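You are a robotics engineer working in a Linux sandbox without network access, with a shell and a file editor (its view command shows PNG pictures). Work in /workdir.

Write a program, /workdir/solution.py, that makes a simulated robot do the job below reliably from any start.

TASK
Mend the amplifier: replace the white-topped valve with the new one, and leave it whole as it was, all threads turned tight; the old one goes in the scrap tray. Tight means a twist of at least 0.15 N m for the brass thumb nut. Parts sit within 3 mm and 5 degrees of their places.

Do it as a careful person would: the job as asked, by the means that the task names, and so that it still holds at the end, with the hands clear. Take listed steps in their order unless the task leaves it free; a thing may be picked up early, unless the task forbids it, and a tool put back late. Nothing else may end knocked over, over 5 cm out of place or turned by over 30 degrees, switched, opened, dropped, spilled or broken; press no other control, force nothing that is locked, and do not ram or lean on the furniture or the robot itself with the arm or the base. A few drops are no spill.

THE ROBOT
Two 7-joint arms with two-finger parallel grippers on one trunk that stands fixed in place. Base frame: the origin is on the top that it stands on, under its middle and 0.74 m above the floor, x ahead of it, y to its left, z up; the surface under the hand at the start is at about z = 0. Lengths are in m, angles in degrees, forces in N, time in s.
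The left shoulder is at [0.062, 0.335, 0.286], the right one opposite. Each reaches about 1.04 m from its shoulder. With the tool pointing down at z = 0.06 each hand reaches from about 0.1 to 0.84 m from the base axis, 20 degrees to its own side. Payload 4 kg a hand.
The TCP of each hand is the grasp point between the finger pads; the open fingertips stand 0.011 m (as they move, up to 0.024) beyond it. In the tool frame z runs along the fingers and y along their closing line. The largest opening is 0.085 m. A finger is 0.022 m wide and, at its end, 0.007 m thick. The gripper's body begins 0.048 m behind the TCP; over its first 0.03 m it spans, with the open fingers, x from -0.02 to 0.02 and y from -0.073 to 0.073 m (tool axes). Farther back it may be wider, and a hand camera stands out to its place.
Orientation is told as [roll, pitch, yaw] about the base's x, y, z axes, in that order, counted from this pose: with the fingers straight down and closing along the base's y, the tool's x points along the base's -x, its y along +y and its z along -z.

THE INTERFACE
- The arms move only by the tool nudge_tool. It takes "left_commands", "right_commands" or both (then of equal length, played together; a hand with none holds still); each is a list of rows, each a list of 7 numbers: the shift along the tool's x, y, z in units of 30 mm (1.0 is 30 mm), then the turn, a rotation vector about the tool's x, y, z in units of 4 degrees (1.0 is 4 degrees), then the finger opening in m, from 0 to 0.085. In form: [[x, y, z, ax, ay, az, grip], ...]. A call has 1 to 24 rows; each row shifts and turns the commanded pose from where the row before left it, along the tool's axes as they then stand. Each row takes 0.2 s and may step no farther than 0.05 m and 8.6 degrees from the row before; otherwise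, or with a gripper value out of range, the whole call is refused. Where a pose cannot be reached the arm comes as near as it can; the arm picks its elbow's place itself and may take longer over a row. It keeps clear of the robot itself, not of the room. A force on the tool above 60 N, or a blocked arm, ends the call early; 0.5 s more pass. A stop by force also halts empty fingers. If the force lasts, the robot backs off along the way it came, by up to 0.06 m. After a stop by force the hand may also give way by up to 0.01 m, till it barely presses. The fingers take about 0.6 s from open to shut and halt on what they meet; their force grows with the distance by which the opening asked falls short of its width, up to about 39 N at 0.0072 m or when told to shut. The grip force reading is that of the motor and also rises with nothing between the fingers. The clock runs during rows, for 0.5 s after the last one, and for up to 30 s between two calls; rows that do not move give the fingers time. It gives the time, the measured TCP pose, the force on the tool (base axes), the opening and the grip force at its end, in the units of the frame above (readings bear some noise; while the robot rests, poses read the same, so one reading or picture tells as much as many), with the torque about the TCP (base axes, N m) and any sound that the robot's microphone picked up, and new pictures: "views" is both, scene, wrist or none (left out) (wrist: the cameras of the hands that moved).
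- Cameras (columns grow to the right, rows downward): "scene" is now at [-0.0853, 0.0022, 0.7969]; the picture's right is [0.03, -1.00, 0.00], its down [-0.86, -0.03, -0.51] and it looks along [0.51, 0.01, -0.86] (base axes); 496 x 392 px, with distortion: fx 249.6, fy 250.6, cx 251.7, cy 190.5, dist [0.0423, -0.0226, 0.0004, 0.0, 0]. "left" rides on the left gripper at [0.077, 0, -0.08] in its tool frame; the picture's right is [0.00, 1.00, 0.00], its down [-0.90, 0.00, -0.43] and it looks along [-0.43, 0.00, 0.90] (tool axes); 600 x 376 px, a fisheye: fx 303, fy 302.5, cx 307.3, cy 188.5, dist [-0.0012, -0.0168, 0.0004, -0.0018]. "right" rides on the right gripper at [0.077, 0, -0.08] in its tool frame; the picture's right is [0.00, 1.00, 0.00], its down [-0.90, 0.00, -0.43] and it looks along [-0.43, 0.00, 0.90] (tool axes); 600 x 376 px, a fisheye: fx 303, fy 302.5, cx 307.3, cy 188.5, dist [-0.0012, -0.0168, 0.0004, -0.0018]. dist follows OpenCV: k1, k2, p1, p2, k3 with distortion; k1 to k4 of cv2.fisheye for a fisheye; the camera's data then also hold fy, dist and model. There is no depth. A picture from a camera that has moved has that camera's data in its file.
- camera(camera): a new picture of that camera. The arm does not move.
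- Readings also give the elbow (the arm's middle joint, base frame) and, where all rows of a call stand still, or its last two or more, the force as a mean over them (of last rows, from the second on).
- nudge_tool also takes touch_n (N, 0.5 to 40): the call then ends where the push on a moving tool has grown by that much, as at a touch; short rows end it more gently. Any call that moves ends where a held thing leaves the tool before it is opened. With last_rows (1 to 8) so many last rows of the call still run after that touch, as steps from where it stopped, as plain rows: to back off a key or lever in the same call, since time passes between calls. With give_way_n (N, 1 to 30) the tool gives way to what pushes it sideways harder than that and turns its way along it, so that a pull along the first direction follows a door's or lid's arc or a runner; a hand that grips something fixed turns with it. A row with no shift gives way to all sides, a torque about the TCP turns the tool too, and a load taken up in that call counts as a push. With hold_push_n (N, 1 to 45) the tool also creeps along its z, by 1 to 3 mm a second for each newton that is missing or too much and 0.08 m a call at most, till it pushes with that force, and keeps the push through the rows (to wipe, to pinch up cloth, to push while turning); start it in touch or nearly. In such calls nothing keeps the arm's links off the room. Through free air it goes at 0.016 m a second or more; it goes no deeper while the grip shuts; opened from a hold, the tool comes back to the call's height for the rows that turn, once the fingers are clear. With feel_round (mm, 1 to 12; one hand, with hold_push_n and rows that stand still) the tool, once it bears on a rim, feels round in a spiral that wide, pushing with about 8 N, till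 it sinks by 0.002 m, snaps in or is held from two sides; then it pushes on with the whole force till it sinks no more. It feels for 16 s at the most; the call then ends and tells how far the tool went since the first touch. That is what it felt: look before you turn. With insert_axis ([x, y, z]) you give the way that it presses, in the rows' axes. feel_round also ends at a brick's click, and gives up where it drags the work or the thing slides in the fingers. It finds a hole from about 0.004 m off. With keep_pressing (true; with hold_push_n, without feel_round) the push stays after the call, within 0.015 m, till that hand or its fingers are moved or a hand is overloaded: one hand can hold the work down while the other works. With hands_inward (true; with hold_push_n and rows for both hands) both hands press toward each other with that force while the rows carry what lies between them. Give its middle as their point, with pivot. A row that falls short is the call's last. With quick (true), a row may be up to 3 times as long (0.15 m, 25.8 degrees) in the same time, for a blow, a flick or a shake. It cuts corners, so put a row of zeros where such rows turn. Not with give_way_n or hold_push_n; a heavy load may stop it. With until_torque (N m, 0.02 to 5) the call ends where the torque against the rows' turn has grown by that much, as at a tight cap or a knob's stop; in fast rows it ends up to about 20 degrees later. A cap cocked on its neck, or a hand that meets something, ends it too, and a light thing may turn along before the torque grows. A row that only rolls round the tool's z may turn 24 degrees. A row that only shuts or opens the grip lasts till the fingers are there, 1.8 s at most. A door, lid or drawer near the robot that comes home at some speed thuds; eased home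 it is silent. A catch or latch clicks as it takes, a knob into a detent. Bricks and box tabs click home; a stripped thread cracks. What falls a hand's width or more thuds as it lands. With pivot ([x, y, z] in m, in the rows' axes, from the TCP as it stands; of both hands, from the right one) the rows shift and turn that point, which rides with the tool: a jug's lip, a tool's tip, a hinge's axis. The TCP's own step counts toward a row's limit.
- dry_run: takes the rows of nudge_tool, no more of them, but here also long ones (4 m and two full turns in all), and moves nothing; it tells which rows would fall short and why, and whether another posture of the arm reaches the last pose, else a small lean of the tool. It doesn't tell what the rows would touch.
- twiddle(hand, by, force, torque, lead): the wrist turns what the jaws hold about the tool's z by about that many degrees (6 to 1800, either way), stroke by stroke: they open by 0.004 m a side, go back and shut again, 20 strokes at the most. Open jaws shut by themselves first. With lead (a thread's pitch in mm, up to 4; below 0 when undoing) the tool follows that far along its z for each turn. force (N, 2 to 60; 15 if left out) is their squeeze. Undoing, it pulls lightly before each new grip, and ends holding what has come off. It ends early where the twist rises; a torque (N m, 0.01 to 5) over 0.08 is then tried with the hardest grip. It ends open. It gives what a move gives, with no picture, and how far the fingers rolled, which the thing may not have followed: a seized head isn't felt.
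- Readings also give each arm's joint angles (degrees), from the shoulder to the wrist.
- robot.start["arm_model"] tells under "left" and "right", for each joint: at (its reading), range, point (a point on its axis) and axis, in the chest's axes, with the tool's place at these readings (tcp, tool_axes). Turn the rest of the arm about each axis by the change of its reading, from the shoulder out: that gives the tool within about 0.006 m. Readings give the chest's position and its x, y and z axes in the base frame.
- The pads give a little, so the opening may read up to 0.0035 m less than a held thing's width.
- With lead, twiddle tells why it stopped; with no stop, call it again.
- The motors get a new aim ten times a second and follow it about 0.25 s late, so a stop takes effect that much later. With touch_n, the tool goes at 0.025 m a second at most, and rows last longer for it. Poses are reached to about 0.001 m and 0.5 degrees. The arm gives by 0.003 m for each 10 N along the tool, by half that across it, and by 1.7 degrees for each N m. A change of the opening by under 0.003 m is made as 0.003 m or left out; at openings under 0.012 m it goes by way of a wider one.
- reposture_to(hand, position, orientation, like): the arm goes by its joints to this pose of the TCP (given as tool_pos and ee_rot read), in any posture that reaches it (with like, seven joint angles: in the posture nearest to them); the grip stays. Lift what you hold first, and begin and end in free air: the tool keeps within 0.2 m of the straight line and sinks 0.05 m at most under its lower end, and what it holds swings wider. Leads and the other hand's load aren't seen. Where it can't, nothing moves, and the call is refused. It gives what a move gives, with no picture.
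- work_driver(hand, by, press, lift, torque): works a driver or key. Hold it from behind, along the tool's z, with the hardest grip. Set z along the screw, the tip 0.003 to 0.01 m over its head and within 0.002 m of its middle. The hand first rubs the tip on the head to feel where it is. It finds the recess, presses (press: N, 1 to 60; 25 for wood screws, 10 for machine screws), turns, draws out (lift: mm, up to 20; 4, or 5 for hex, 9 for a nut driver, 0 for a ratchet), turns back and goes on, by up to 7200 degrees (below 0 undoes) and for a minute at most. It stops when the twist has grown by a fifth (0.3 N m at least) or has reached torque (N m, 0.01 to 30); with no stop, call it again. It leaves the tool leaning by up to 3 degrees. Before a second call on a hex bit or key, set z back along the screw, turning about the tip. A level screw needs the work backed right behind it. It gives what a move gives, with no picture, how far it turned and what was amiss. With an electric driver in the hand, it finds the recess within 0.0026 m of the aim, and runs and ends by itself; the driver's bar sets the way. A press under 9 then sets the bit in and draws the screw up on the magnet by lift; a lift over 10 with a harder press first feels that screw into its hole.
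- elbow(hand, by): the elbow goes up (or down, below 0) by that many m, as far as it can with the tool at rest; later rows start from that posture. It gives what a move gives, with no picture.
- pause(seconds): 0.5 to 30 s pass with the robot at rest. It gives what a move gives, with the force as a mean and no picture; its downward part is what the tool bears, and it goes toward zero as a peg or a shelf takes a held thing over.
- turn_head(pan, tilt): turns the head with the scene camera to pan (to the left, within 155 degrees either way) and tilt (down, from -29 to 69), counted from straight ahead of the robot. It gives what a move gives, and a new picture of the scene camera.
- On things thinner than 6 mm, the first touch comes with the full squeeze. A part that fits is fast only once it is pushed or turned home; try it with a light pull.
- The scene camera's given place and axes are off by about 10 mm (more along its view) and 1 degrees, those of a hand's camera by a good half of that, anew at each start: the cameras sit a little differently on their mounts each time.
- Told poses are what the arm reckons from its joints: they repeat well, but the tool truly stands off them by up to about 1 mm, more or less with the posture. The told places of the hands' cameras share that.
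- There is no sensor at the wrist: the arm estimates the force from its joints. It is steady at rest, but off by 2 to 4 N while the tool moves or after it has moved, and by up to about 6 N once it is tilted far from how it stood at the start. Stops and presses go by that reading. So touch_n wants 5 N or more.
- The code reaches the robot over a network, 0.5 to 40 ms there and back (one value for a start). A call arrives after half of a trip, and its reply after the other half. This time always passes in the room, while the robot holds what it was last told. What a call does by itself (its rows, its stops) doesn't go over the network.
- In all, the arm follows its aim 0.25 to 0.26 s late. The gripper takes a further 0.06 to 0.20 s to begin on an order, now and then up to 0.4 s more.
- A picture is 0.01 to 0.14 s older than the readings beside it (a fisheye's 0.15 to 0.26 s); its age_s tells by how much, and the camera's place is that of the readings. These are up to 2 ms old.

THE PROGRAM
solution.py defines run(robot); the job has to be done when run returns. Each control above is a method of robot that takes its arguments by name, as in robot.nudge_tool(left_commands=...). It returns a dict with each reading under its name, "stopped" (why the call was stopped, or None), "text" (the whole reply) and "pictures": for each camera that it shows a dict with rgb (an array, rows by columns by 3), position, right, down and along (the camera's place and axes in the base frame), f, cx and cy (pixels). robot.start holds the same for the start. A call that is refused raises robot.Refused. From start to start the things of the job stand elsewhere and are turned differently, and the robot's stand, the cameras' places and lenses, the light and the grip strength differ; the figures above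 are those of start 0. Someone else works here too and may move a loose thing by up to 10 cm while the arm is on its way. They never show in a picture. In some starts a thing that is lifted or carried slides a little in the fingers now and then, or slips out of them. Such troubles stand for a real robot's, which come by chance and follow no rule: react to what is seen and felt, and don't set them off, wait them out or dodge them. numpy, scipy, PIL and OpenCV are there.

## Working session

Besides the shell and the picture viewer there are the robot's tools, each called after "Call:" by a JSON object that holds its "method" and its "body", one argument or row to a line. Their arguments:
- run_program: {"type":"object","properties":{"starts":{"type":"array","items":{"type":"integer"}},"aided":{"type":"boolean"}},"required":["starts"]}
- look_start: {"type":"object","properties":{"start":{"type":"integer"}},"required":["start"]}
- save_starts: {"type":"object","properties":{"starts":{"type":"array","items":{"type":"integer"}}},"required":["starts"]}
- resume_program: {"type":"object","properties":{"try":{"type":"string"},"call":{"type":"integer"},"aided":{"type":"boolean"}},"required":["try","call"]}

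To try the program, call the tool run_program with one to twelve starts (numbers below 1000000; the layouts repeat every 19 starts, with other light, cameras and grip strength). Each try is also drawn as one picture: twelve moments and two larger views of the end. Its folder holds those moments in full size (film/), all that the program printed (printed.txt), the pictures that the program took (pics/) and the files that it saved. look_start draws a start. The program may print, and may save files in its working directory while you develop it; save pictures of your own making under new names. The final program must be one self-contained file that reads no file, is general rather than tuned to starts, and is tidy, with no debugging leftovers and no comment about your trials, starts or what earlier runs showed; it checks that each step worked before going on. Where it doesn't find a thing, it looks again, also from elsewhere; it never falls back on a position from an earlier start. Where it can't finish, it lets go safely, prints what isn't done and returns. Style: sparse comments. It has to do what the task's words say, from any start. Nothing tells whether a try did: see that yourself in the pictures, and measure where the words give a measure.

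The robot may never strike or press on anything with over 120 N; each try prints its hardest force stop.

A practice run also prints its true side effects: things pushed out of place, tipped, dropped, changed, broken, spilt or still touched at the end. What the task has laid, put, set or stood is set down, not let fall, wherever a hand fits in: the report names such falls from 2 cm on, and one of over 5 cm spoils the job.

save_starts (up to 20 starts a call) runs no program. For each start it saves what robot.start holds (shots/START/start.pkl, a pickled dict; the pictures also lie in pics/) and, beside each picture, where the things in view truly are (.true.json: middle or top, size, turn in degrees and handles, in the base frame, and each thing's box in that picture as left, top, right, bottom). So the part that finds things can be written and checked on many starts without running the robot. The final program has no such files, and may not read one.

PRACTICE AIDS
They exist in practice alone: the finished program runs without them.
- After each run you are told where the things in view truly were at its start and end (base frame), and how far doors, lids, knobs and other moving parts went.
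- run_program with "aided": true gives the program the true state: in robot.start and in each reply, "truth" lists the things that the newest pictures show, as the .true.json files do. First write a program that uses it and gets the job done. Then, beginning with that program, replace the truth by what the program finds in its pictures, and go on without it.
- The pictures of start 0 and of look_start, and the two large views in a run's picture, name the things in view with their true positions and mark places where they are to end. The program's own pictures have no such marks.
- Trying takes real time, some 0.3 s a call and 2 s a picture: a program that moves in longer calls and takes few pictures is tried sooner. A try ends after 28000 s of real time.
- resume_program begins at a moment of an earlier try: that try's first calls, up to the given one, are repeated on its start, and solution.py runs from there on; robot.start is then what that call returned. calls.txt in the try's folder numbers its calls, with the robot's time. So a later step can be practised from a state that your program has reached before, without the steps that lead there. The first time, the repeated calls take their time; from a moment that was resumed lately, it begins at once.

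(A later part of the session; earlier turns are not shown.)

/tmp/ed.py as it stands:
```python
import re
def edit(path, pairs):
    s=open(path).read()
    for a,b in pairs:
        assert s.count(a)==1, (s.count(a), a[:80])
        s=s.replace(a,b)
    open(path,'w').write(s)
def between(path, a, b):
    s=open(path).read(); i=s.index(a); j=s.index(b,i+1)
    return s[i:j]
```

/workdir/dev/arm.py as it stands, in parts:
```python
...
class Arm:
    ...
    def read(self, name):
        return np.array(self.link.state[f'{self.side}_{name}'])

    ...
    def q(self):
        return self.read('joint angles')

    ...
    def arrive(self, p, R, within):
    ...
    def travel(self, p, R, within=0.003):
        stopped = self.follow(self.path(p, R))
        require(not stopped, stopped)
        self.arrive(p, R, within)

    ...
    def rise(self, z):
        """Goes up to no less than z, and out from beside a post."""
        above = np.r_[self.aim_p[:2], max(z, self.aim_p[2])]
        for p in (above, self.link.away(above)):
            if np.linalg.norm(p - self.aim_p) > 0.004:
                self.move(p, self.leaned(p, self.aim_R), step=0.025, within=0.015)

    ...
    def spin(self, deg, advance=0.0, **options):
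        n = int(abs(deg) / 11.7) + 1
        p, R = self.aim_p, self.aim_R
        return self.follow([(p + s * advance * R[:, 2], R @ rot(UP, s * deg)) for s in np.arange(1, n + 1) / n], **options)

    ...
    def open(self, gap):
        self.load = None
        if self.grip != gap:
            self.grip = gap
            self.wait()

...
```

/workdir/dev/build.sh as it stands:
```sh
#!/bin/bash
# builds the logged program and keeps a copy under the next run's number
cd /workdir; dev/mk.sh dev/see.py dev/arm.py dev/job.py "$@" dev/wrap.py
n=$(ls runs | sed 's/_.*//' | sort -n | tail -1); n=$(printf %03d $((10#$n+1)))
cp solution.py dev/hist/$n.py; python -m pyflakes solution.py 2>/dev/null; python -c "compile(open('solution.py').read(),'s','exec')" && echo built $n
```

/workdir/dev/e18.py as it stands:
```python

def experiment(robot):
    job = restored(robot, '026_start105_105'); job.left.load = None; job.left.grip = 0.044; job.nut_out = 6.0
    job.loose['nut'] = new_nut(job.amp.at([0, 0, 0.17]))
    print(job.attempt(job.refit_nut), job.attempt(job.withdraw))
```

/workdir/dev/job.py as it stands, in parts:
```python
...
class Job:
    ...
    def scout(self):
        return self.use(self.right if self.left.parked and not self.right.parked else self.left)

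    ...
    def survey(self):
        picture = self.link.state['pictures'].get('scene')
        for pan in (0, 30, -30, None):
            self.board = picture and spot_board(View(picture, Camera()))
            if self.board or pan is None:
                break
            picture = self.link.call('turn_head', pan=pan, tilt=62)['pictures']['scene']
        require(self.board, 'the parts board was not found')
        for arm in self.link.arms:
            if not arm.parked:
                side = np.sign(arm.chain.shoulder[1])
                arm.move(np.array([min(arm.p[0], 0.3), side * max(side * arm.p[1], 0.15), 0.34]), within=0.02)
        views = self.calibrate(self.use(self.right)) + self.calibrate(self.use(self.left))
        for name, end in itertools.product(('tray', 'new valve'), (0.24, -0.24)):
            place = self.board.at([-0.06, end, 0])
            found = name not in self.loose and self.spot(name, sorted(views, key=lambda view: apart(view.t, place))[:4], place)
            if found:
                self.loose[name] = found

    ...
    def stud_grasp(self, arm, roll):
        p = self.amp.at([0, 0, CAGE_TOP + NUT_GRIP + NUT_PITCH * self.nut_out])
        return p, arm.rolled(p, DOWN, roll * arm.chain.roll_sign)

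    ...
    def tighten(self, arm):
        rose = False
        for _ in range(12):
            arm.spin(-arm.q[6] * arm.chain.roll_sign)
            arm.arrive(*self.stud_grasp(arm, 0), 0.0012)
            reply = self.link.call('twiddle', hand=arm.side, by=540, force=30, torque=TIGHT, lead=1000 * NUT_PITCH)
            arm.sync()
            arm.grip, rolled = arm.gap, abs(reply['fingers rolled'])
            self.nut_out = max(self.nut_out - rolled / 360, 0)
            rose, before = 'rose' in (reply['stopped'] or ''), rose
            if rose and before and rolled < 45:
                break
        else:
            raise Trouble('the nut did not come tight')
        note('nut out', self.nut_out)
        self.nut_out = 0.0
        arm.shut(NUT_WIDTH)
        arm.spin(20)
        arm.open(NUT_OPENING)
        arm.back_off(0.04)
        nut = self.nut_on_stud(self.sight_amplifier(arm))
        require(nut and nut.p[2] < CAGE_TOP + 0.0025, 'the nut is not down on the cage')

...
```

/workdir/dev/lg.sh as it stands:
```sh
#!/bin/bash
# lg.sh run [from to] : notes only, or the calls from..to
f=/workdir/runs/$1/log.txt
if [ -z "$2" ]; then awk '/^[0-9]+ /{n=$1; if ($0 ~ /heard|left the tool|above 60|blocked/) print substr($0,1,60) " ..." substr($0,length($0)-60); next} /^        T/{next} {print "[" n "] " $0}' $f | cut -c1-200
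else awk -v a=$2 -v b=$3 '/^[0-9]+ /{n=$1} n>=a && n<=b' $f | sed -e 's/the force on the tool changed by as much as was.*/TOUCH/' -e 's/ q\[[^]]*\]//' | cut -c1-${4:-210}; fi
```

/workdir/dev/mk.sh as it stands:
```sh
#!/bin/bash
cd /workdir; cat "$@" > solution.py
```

```bash
cd /workdir; dev/lg.sh 049_start105 1 130 190 | grep -v 'look.picture' | grep -v 'T [^b]'
```

```text
1 260.7 sight_amplifier.look_round.cross.travel L12  [270.9,40.3,210.0] [0.0,0.2,36.0] F[0.7,-1.1,-0.1] g43.5 
4 267.1 sight_amplifier.look_round.cross.travel L24  [270.9,40.8,210.3] [0.2,-0.2,-144.0] F[0.8,-0.9,-1.3] g43.5 
best [0.3004 0.04   0.0325 0.1162] [0.29 0.29 0.29 0.29 0.29 0.29]
amp [0.2719 0.04   0.    ] 0.11061314063478297 [0.21 0.38]
nut [0.2719 0.04   0.1498] 0.0 0.0
7 269.7 search.look_round.cross.travel L1  [271.0,40.8,210.3] [0.1,-0.2,-144.1] F[0.8,-1.0,-1.2] g43.5 
10 276.1 search.look_round.cross.travel L24  [270.6,40.5,210.5] [-0.2,0.2,35.7] F[0.3,-0.3,-0.8] g43.5 
best [0.2793 0.0027 0.1515 0.    ] [0.87]
found nut [0.2793 0.0027 0.1515] 0.0 0.0 [0.2711 0.0403 0.1765 0.    ]
best pose nut 1.1365567061421709 ('left', array([0.2793, 0.0027, 0.1715]), array([ 0.,  0., -1.]), np.float64(-60.00000000000002))
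13 279.8 pick_up.reach_for.open.wait L1  [270.6,40.4,210.6] [-0.2,0.2,35.8] F[0.3,-0.4,-0.6] g37.8 
14 282.5 pick_up.reach_for.cross.travel L11  [278.8,2.8,211.5] [0.2,-0.3,120.5] F[-0.1,0.9,-1.0] g37.8 
15 283.2 reach_for.cross.travel.arrive L1  [280.1,2.7,211.5] [0.0,0.4,119.9] F[-0.4,0.1,-1.2] g37.8 
16 285.5 take_nut.pick_up.reach_for.feel L9 {'touch_n': 7} [279.7,2.5,171.5] [0.0,0.4,119.9] F[0.5,-0.6,1.2] g37.8 
close [-0.001   0.0023  0.    ] 0.0 1.0
19 287.5 pick_up.take.shut.wait L1  [279.7,2.6,171.8] [0.0,0.4,119.9] F[0.3,-0.8,1.2] g25.6 
20 288.6 look_round.cross.rise.move L3  [278.9,3.1,245.2] [0.0,0.4,119.9] F[-0.6,-0.2,-2.2] g25.6 
        T brass thumb nut [278,4,225] -102.0 180
21 291.4 sight_amplifier.look_round.cross.travel L11  [272.1,40.7,245.1] [-0.2,0.0,35.6] F[0.9,-2.1,-0.7] g25.6 
        T brass thumb nut [273,42,225] 174.0 180
        T brass thumb nut [273,41,225] 174.0 180
24 297.8 sight_amplifier.look_round.cross.travel L24  [271.8,40.2,245.6] [0.2,0.2,-144.8] F[0.8,-0.7,-2.4] g25.6 
        T brass thumb nut [271,40,226] -7.0 180
        T brass thumb nut [271,40,225] -6.0 180
best [0.3003 0.0398 0.0325 0.0935] [0.41 0.41 0.41 0.41 0.41 0.41]
amp [0.2718 0.0398 0.    ] 0.09149601212510512 [0.39 0.43]
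27 301.5 experiment.refit_nut.start_nut.travel L6  [272.5,40.2,210.9] [0.4,-0.1,-102.6] F[0.0,-1.3,1.0] g25.6 
        T brass thumb nut [272,39,191] 36.0 179
28 302.4 experiment.refit_nut.start_nut.move L2  [272.0,40.5,193.7] [0.4,-0.1,-102.7] F[0.5,0.9,-0.4] g25.6 
        T brass thumb nut [272,39,174] 36.0 179
29 303.1 refit_nut.start_nut.move.arrive L1  [272.9,39.0,195.0] [-0.1,-0.2,-102.2] F[0.5,0.0,-1.2] g25.6 
        T brass thumb nut [273,38,175] 36.0 179
30 303.8 refit_nut.start_nut.move.arrive L1  [271.1,40.8,194.4] [-0.2,-0.2,-102.2] F[0.8,-0.6,-1.2] g25.6 
        T brass thumb nut [271,40,174] 36.0 180
31 304.6 refit_nut.start_nut.move.arrive L1  [271.2,39.3,194.4] [0.3,0.4,-102.2] F[0.5,0.3,-1.6] g25.6 
        T brass thumb nut [271,38,174] 36.0 179
32 306.7 experiment.refit_nut.start_nut.feel L16 {'touch_n': 6} [271.6,39.3,185.8] [0.2,0.4,-102.2] F[0.9,-1.0,1.5] g25.6 stopped in row 8 (left hand): TOUCH
        T brass thumb nut [272,39,166] 36.0 179
33 307.9 experiment.refit_nut.start_nut.feel L10 {'touch_n': 6} [271.7,39.3,185.8] [0.2,0.4,-102.2] F[0.9,-0.6,1.7] g25.6 stopped in row 3 (left hand): TOUCH
34 324.9 experiment.refit_nut.start_nut.wait L2 {'hold_push_n': 6, 'feel_round': 4} [271.1,41.4,171.4] [-0.3,0.1,-103.7] F[-0.1,-1.1,1.3] g25.6 the left tool went since the first touch: [-0.
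        T brass thumb nut [271,41,152] 35.0 180
35 332.5 experiment.refit_nut.start_nut.spin L23 {'hold_push_n': 4} [270.3,40.6,171.6] [0.1,0.3,-8.1] F[-0.1,-3.3,3.4] g25.6 
        T brass thumb nut [271,41,152] 131.0 180
36 334.8 refit_nut.start_nut.lifts_off.feel L9 {'touch_n': 7} [270.4,40.7,177.1] [-0.1,0.4,-8.0] F[-1.0,-5.2,-3.6] g25.6 
        T brass thumb nut [271,41,157] 131.0 180
37 336.1 start_nut.lifts_off.back_off.move L4  [271.2,41.2,198.6] [0.1,0.3,-7.8] F[-0.3,-1.5,-3.7] g25.6 
        T brass thumb nut [272,41,179] 131.0 180
38 337.4 turn_over.cross.rise.move L4  [271.4,41.6,279.3] [0.0,0.3,-7.7] F[-0.8,-1.4,-2.4] g25.6 
        T brass thumb nut [273,42,259] 131.0 180
39 342.2 refit_nut.turn_over.cross.travel L21  [371.4,20.8,277.6] [90.2,44.7,-179.4] F[-1.1,-2.8,-0.4] g25.6 
        T brass thumb nut [371,1,277] 1.0 90
40 342.9 turn_over.cross.travel.arrive L1  [369.4,20.0,280.4] [89.5,45.2,179.5] F[0.1,-2.6,-1.2] g25.6 
        T brass thumb nut [369,0,280] -7.0 90
41 344.0 turn_over.reach_for.open.wait R1  [213.0,-272.4,775.3] [-45.0,-35.4,80.0] F[-0.3,-1.3,-1.2] g38.4 
        T brass thumb nut [369,0,279] -7.0 90
42 347.4 turn_over.reach_for.cross.swing R {'like': '[50,-3,0,108,0,75,-147]'} [240.3,-113.7,314.9] [0.1,-0.1,83.0] F[1.9,-0.9,1.3] g38.4 
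43 351.9 turn_over.reach_for.cross.travel R20  [368.9,-80.5,280.5] [90.1,44.7,0.1] F[0.7,-1.5,0.4] g38.4 
44 354.8 refit_nut.turn_over.reach_for.feel R12 {'touch_n': 7} [368.8,-20.1,280.2] [90.0,44.6,0.2] F[1.0,-3.5,-0.3] g38.4 
45 356.0 turn_over.take.shut.wait R1  [368.5,-20.2,279.7] [90.0,45.1,-0.1] F[0.0,-3.0,-0.4] g25.6 
        T brass thumb nut [369,0,280] -7.0 90
46 356.9 refit_nut.turn_over.open.wait L1  [369.5,20.1,280.4] [89.5,45.2,179.6] F[0.3,-2.5,-0.8] g37.8 
47 358.4 refit_nut.turn_over.back_off.move L5  [369.6,90.4,281.0] [89.4,45.2,179.7] F[-0.3,-2.7,0.1] g37.8 
48 363.0 refit_nut.use.park.swing L {'like': '[50,-3,0,108,0,75,122]'} [239.9,114.0,315.3] [-0.1,-0.2,7.7] F[-0.1,-1.9,-1.2] g37.8 
49 366.3 refit_nut.use.park.swing L {'like': '[20,-28,0,48,0,105,123]'} [213.7,272.8,774.7] [-50.2,-26.6,49.4] F[-1.4,-3.2,-0.4] g37.8 
        T brass thumb nut [369,0,280] -6.0 90
50 371.7 free_spot.look_round.cross.travel R24  [370.0,-125.6,253.7] [-1.1,-28.5,155.8] F[0.2,-0.9,0.2] g25.6 
        T brass thumb nut [362,-121,236] -77.0 28
51 373.8 free_spot.look_round.cross.travel R8  [370.3,-160.7,245.4] [0.1,0.2,-150.7] F[0.5,0.2,-0.2] g25.6 
        T brass thumb nut [371,-160,225] -20.0 1
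best pose nut 0.35227431555037014 ('right', array([ 0.3459, -0.1524,  0.0355]), array([ 0.,  0., -1.]), np.float64(32.691935383594796))
54 375.9 set_down.touch_down.cross.travel R2  [345.8,-152.2,209.9] [0.0,0.0,-147.4] F[0.9,-0.7,0.8] g25.6 
        T brass thumb nut [347,-151,190] -16.0 1
55 377.2 set_down.touch_down.cross.travel R4  [345.1,-152.9,80.5] [-0.1,0.0,-147.4] F[-0.4,-1.2,1.0] g25.6 
        T brass thumb nut [346,-152,60] -16.0 1
56 379.3 put_aside.set_down.touch_down.feel R8 {'touch_n': 7} [345.7,-152.8,41.1] [-0.1,-0.1,-147.4] F[-0.7,-0.2,0.8] g25.6 
        T brass thumb nut [347,-152,21] -17.0 0
57 381.3 put_aside.set_down.touch_down.feel R14 {'touch_n': 7} [345.6,-152.8,35.7] [-0.1,-0.1,-147.4] F[-0.3,-0.6,1.0] g25.6 stopped in row 7 (right hand): TOUCH
        T brass thumb nut [347,-152,16] -16.0 0
58 382.6 put_aside.set_down.touch_down.feel R11 {'touch_n': 7} [345.7,-152.7,35.7] [-0.1,0.0,-147.4] F[0.2,-0.2,0.7] g25.6 stopped in row 4 (right hand): TOUCH
        T brass thumb nut [347,-152,16] -17.0 0
59 383.5 put_aside.set_down.open.wait R1  [345.7,-152.8,35.6] [-0.1,0.0,-147.4] F[0.1,-0.3,0.5] g37.8 
60 385.0 put_aside.set_down.back_off.move R5  [345.6,-152.9,95.8] [0.0,0.1,-147.4] F[0.5,-0.1,-1.2] g37.8 
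61 386.9 use.park.rise.move R7  [345.1,-152.5,261.1] [0.0,0.1,-147.4] F[0.2,-1.0,-1.5] g37.8 
62 388.9 take_nut.use.park.swing R {'like': '[50,-3,0,108,0,75,-1]'} [239.2,-113.5,315.1] [0.2,-0.1,-131.4] F[1.0,-1.1,-1.1] g37.8 
63 392.3 take_nut.use.park.swing R {'like': '[20,-28,0,48,0,105,-2]'} [213.1,-273.0,775.0] [-2.5,54.8,-162.8] F[0.7,-0.9,-0.6] g37.8 
64 395.6 sight_amplifier.look_round.cross.swing L {'like': '[50,-3,0,108,0,75,90]'} [238.9,113.3,314.8] [0.2,0.0,39.8] F[1.9,-0.7,0.0] g37.8 
65 397.1 sight_amplifier.look_round.cross.travel L4  [272.8,39.5,210.4] [-0.3,-0.1,35.8] F[0.8,-1.0,-0.3] g37.8 
68 403.5 sight_amplifier.look_round.cross.travel L24  [273.2,39.8,210.2] [0.3,0.1,-144.1] F[0.5,-1.4,-0.2] g37.8 
best [0.3004 0.04   0.0325 0.0646] [0.31 0.31 0.31 0.31 0.31 0.31]
amp [0.2719 0.04   0.    ] 0.0650919003977773 [0.26 0.37]
nut [0.2719 0.04   0.1498] 0.0 0.0
71 407.4 search.look_round.cross.travel L6  [347.2,-152.6,211.1] [0.0,0.0,-149.2] F[-0.6,0.2,-1.6] g37.8 
74 413.8 search.look_round.cross.travel L24  [347.7,-152.5,211.1] [-0.1,0.1,30.7] F[-0.2,0.1,-0.5] g37.8 
best [ 0.3475 -0.1524  0.0155  0.    ] [1.]
found nut [ 0.3475 -0.1524  0.0155] 0.0 0.0 [ 0.3456 -0.1528  0.0155  0.    ]
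best pose nut 0.0019072518291718451 ('left', array([ 0.3475, -0.1524,  0.0355]), array([ 0.,  0., -1.]), np.float64(-60.00000000000002))
77 417.0 pick_up.reach_for.open.wait L1  [347.8,-152.5,211.0] [-0.2,0.0,30.8] F[-0.1,-0.4,-0.5] g37.8 
78 420.0 pick_up.reach_for.cross.travel L12  [349.4,-152.1,211.0] [-0.1,0.0,120.3] F[0.0,-1.5,0.3] g37.8 
79 421.3 pick_up.reach_for.cross.travel L4  [350.5,-152.8,77.0] [-0.1,0.0,120.1] F[0.3,-0.3,0.4] g37.8 
80 422.0 reach_for.cross.travel.arrive L1  [346.7,-152.1,75.4] [-0.1,0.0,120.1] F[1.3,-0.4,0.6] g37.8 
81 424.3 take_nut.pick_up.reach_for.feel L9 {'touch_n': 7} [346.7,-151.6,35.3] [-0.1,0.0,120.1] F[0.4,-1.2,0.9] g37.8 
close [-0.001   0.0016  0.    ] 0.0 1.0
84 426.5 pick_up.take.shut.wait L1  [346.8,-152.1,35.5] [-0.1,0.0,120.1] F[0.4,-1.0,0.8] g25.6 
85 428.8 look_round.cross.rise.move L9  [346.5,-151.3,245.6] [-0.1,0.0,120.1] F[0.5,-0.4,-2.5] g25.6 
        T brass thumb nut [347,-151,226] -17.0 0
86 431.6 sight_amplifier.look_round.cross.travel L11  [271.1,41.0,245.2] [-0.1,0.1,36.0] F[0.4,-1.8,-1.2] g25.6 
        T brass thumb nut [271,41,225] -101.0 0
89 437.9 sight_amplifier.look_round.cross.travel L24  [271.1,40.8,244.0] [0.3,-0.2,-144.2] F[0.2,-1.6,-0.9] g25.6 
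        T brass thumb nut [271,41,224] 79.0 0
        T brass thumb nut [272,41,224] 79.0 0
best [0.3005 0.0399 0.0325 0.0622] [0.41 0.41 0.41 0.41 0.41 0.41]
amp [0.272  0.0399 0.    ] 0.0626279655887058 [0.39 0.43]
92 441.5 experiment.refit_nut.start_nut.travel L6  [270.9,40.8,211.0] [0.2,-0.1,-102.2] F[0.3,0.6,1.3] g25.6 
        T brass thumb nut [271,41,191] 121.0 0
93 442.6 experiment.refit_nut.start_nut.move L2  [270.6,41.0,193.9] [0.2,-0.1,-102.3] F[-1.1,-0.7,0.2] g25.6 
        T brass thumb nut [271,42,174] 121.0 0
94 443.3 refit_nut.start_nut.move.arrive L1  [271.9,39.6,194.1] [0.2,-0.1,-102.3] F[-1.2,-0.5,-0.3] g25.6 
        T brass thumb nut [272,40,174] 121.0 0
95 445.8 experiment.refit_nut.start_nut.feel L16 {'touch_n': 6} [271.8,39.5,184.3] [0.2,-0.1,-102.3] F[-1.1,-0.4,1.4] g25.6 stopped in row 10 (left hand): TOUCH
        T brass thumb nut [272,40,164] 121.0 0
96 447.0 experiment.refit_nut.start_nut.feel L9 {'touch_n': 6} [271.9,39.4,184.4] [0.1,-0.2,-102.3] F[-0.6,-0.3,1.9] g25.6 stopped in row 3 (left hand): TOUCH
97 465.1 experiment.refit_nut.start_nut.wait L2 {'hold_push_n': 6, 'feel_round': 4} [271.5,39.3,175.9] [-0.3,-0.1,-101.8] F[-2.4,-1.8,5.2] g25.6 the left tool went since the first touch: [0.
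        T brass thumb nut [271,40,156] 121.0 1
98 472.5 experiment.refit_nut.start_nut.spin L23 {'hold_push_n': 4} [271.6,39.9,175.1] [0.1,0.2,-6.2] F[-1.3,-0.2,2.5] g25.6 
        T brass thumb nut [271,40,156] -144.0 0
99 474.2 refit_nut.start_nut.lifts_off.feel L9 {'touch_n': 7} [271.6,39.9,175.2] [0.1,0.2,-6.0] F[-0.9,-0.4,-1.1] g25.6 stopped in row 6 (left hand): TOUCH
100 475.6 refit_nut.start_nut.lifts_off.feel L8 {'touch_n': 7} [271.6,39.9,175.2] [0.1,0.2,-6.0] F[-1.0,-0.2,-1.1] g25.6 stopped in row 4 (left hand): TOUCH
101 476.5 refit_nut.start_nut.open.wait L1  [271.6,39.9,175.2] [0.1,0.2,-6.0] F[-0.9,-0.6,-0.6] g37.8 
102 479.0 experiment.refit_nut.tighten.spin L10  [271.3,39.5,174.9] [0.3,-0.2,102.8] F[-0.6,0.1,-0.5] g37.8 
103 480.1 experiment.refit_nut.tighten.arrive L3  [272.2,40.4,176.5] [0.0,0.1,125.6] F[-0.2,-1.0,-1.2] g37.8 
104 516.0 experiment.refit_nut.tighten L {'by': 540, 'force': 30, 'torque': 0.23, 'lead': 0.8} [271.0,40.0,175.5] [0.0,-0.2,-54.4] F[0.3,-1.6,-0.5] g38.1 fingers rolled: 540.0 | strokes: 4
        T brass thumb nut [271,40,155] 36.0 0
105 519.0 experiment.refit_nut.tighten.spin L12  [271.3,40.0,176.2] [0.2,0.1,83.0] F[-0.3,0.5,-2.0] g38.4 
106 520.7 experiment.refit_nut.tighten.arrive L6  [272.1,39.7,174.0] [-0.3,0.3,125.5] F[0.5,-0.1,-0.5] g38.1 
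107 556.8 experiment.refit_nut.tighten L {'by': 540, 'force': 30, 'torque': 0.23, 'lead': 0.8} [270.7,40.1,173.4] [0.4,-0.5,-54.7] F[0.1,0.4,-0.7] g38.1 fingers rolled: 540.0 | strokes: 4
        T brass thumb nut [271,40,153] -144.0 0
108 559.8 experiment.refit_nut.tighten.spin L12  [271.1,39.5,173.1] [-0.4,0.0,82.6] F[-0.3,0.5,-0.5] g38.4 
109 561.5 experiment.refit_nut.tighten.arrive L6  [271.7,40.2,173.5] [-0.2,0.0,125.6] F[-1.3,-0.5,-1.1] g38.4 
110 598.0 experiment.refit_nut.tighten L {'by': 540, 'force': 30, 'torque': 0.23, 'lead': 0.8} [271.0,40.0,172.5] [0.0,-0.3,-54.0] F[-1.2,-0.8,0.8] g38.1 fingers rolled: 540.0 | strokes: 4
        T brass thumb nut [271,40,152] 36.0 0
111 600.9 experiment.refit_nut.tighten.spin L12  [271.4,39.4,172.4] [-0.2,0.0,83.1] F[0.3,-0.5,-0.2] g38.1 
112 602.6 experiment.refit_nut.tighten.arrive L6  [271.5,40.3,172.8] [0.1,0.0,125.6] F[-0.1,-0.8,-1.7] g38.1 
113 633.1 experiment.refit_nut.tighten L {'by': 540, 'force': 30, 'torque': 0.23, 'lead': 0.8} [271.1,40.3,172.6] [-0.1,0.4,56.2] F[0.6,-0.3,0.5] g38.4 fingers rolled: 294.0 | strokes: 4 | s
        T brass thumb nut [271,40,151] 85.0 0
114 634.6 experiment.refit_nut.tighten.spin L5  [271.2,40.2,172.8] [0.3,0.3,106.0] F[-0.7,-1.6,-1.9] g38.4 
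115 635.8 experiment.refit_nut.tighten.arrive L3  [271.3,39.4,171.5] [-0.2,0.1,125.4] F[-0.8,-0.8,0.7] g38.4 
116 647.8 experiment.refit_nut.tighten L {'by': 540, 'force': 30, 'torque': 0.23, 'lead': 0.8} [271.1,39.6,171.3] [0.0,0.1,111.8] F[0.2,-0.7,1.2] g39.0 fingers rolled: 11.0 | strokes: 2 | st
        T brass thumb nut [271,40,151] 81.0 0
nut out 0
117 648.9 refit_nut.tighten.shut.wait L1  [271.1,39.6,171.3] [0.0,0.1,111.8] F[-0.2,-0.6,1.6] g25.0 
118 649.9 experiment.refit_nut.tighten.spin L2  [270.9,39.4,171.3] [-0.2,0.2,92.0] F[-0.8,-1.5,-0.5] g25.6 
        T brass thumb nut [271,40,151] 75.0 0
119 650.8 refit_nut.tighten.open.wait L1  [270.9,39.4,171.3] [-0.2,0.2,91.5] F[-0.2,-1.3,-0.5] g37.8 
120 651.9 refit_nut.tighten.back_off.move L3  [271.1,40.1,211.1] [-0.2,0.2,91.5] F[1.4,-1.5,-1.3] g37.8 
121 654.0 sight_amplifier.look_round.cross.travel L8  [272.4,40.1,209.7] [-0.1,0.0,35.6] F[0.0,-0.6,0.2] g37.8 
124 660.4 sight_amplifier.look_round.cross.travel L24  [272.8,40.2,209.6] [0.0,-0.1,-144.3] F[0.2,-0.2,0.5] g37.8 
best [0.3005 0.0401 0.0325 0.0744] [0.29 0.29 0.29 0.29 0.29 0.29]
amp [0.272  0.0401 0.    ] 0.0734217170628637 [0.23 0.38]
nut [0.2719 0.0406 0.1467] 0.6538461538461539 0.8205128205128205
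127 663.6 experiment.withdraw.rise.move L4  [271.7,40.6,300.1] [0.0,-0.1,-144.5] F[0.6,-0.9,-1.5] g37.8 
128 664.3 experiment.withdraw.rise.move R1  [219.3,-270.2,775.4] [-2.1,55.1,-162.5] F[-1.4,-1.4,-0.6] g37.8 
cpu 8.815717348
```

View /workdir/runs/049_start105/film.png

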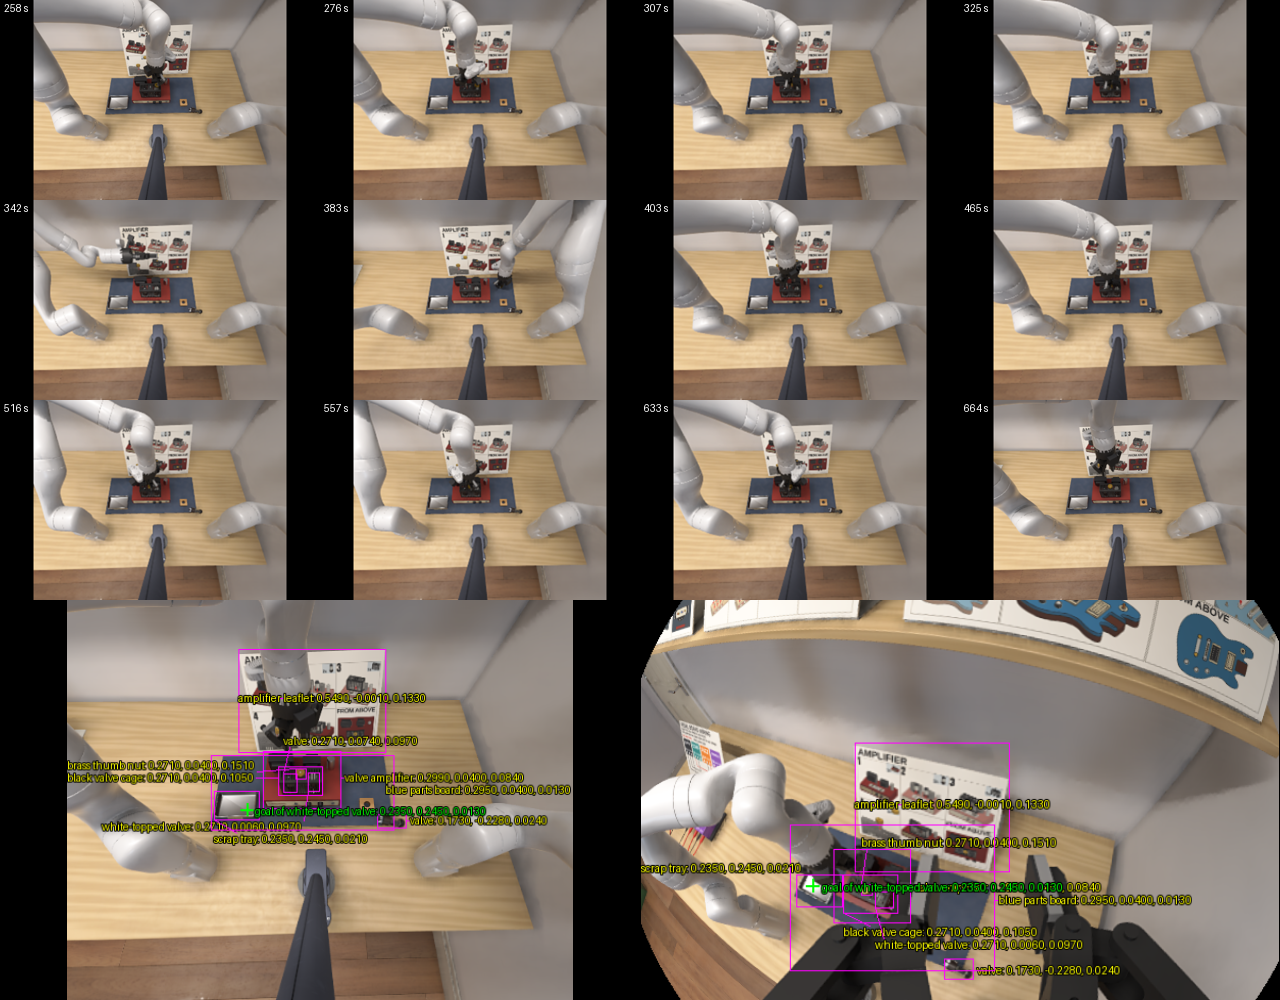

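```bash
cd /workdir; cat > /tmp/e5.py <<'EOF'
exec(open('/tmp/ed.py').read())
J='/workdir/dev/job.py'
edit(J,[
("""            arm.spin(-arm.q[6] * arm.chain.roll_sign)
            arm.arrive(*self.stud_grasp(arm, 0), 0.0012)
""","""            arm.travel(*self.stud_grasp(arm, 0), 0.0012)
"""),
("CAGE_TOP + 0.0025","CAGE_TOP + 0.0032"),
("""        for arm in self.link.arms:
            arm.rise(0.3)
""","""        self.scout().rise(0.3)
"""),
])
EOF
python /tmp/e5.py; dev/build.sh dev/e18.py
```

```text
built 050
```

Call:
{"method": "resume_program", "body": {
  "try": "046_start105",
  "call": 124,
  "aided": true
}}

```text
start 105: the program ran to its end; ended at 495 s after 138 calls; force stops 0; side effects: none; picture: runs/050_start105/film.png
truly, at the start (base frame, m): black valve cage middle [0.271, 0.04, 0.105], turned -90.0 degrees; valve middle [0.271, 0.074, 0.097], turned -90.0 degrees; valve middle [0.173, -0.228, 0.024], turned 177.0 degrees; brass thumb nut middle [0.271, 0.04, 0.152], turned -90.0 degrees; white-topped valve middle [0.271, 0.006, 0.097], turned -90.0 degrees; scrap tray top [0.235, 0.245, 0.013], turned -90.0 degrees; valve amplifier middle [0.299, 0.04, 0.084], turned -90.0 degrees; amplifier leaflet middle [0.549, -0.001, 0.133], turned -87.0 degrees; scrap tray middle [0.235, 0.245, 0.021], turned -90.0 degrees; blue parts board middle [0.295, 0.04, 0.013], turned -90.0 degrees
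truly, at the end (base frame, m): black valve cage middle [0.378, 0.239, 0.049], turned -90.0 degrees; valve middle [0.271, 0.074, 0.097], turned -90.0 degrees; valve middle [0.173, -0.228, 0.024], turned 177.0 degrees; brass thumb nut middle [0.304, -0.004, 0.077], turned 91.0 degrees; white-topped valve middle [0.271, 0.006, 0.097], turned -90.0 degrees; scrap tray top [0.235, 0.245, 0.013], turned -90.0 degrees; valve amplifier middle [0.299, 0.04, 0.084], turned -90.0 degrees; amplifier leaflet middle [0.549, -0.001, 0.133], turned -87.0 degrees
remove_nut: no way was found to take the nut
remove_nut: no way was found to take the nut
remove_nut: no way was found to take the nut
remove_nut: no way was found to take the nut
remove_nut: no way was found to take the nut
remove_nut: no way was found to take the nut
refit_nut: the nut is shut in
refit_nut: the cage is not on the amplifier
refit_nut: the cage is not on the amplifier
refit_nut: the cage is not on the amplifier
refit_nut: the cage is not on the amplifier
refit_nut: the cage is not on the amplifier
False True
```

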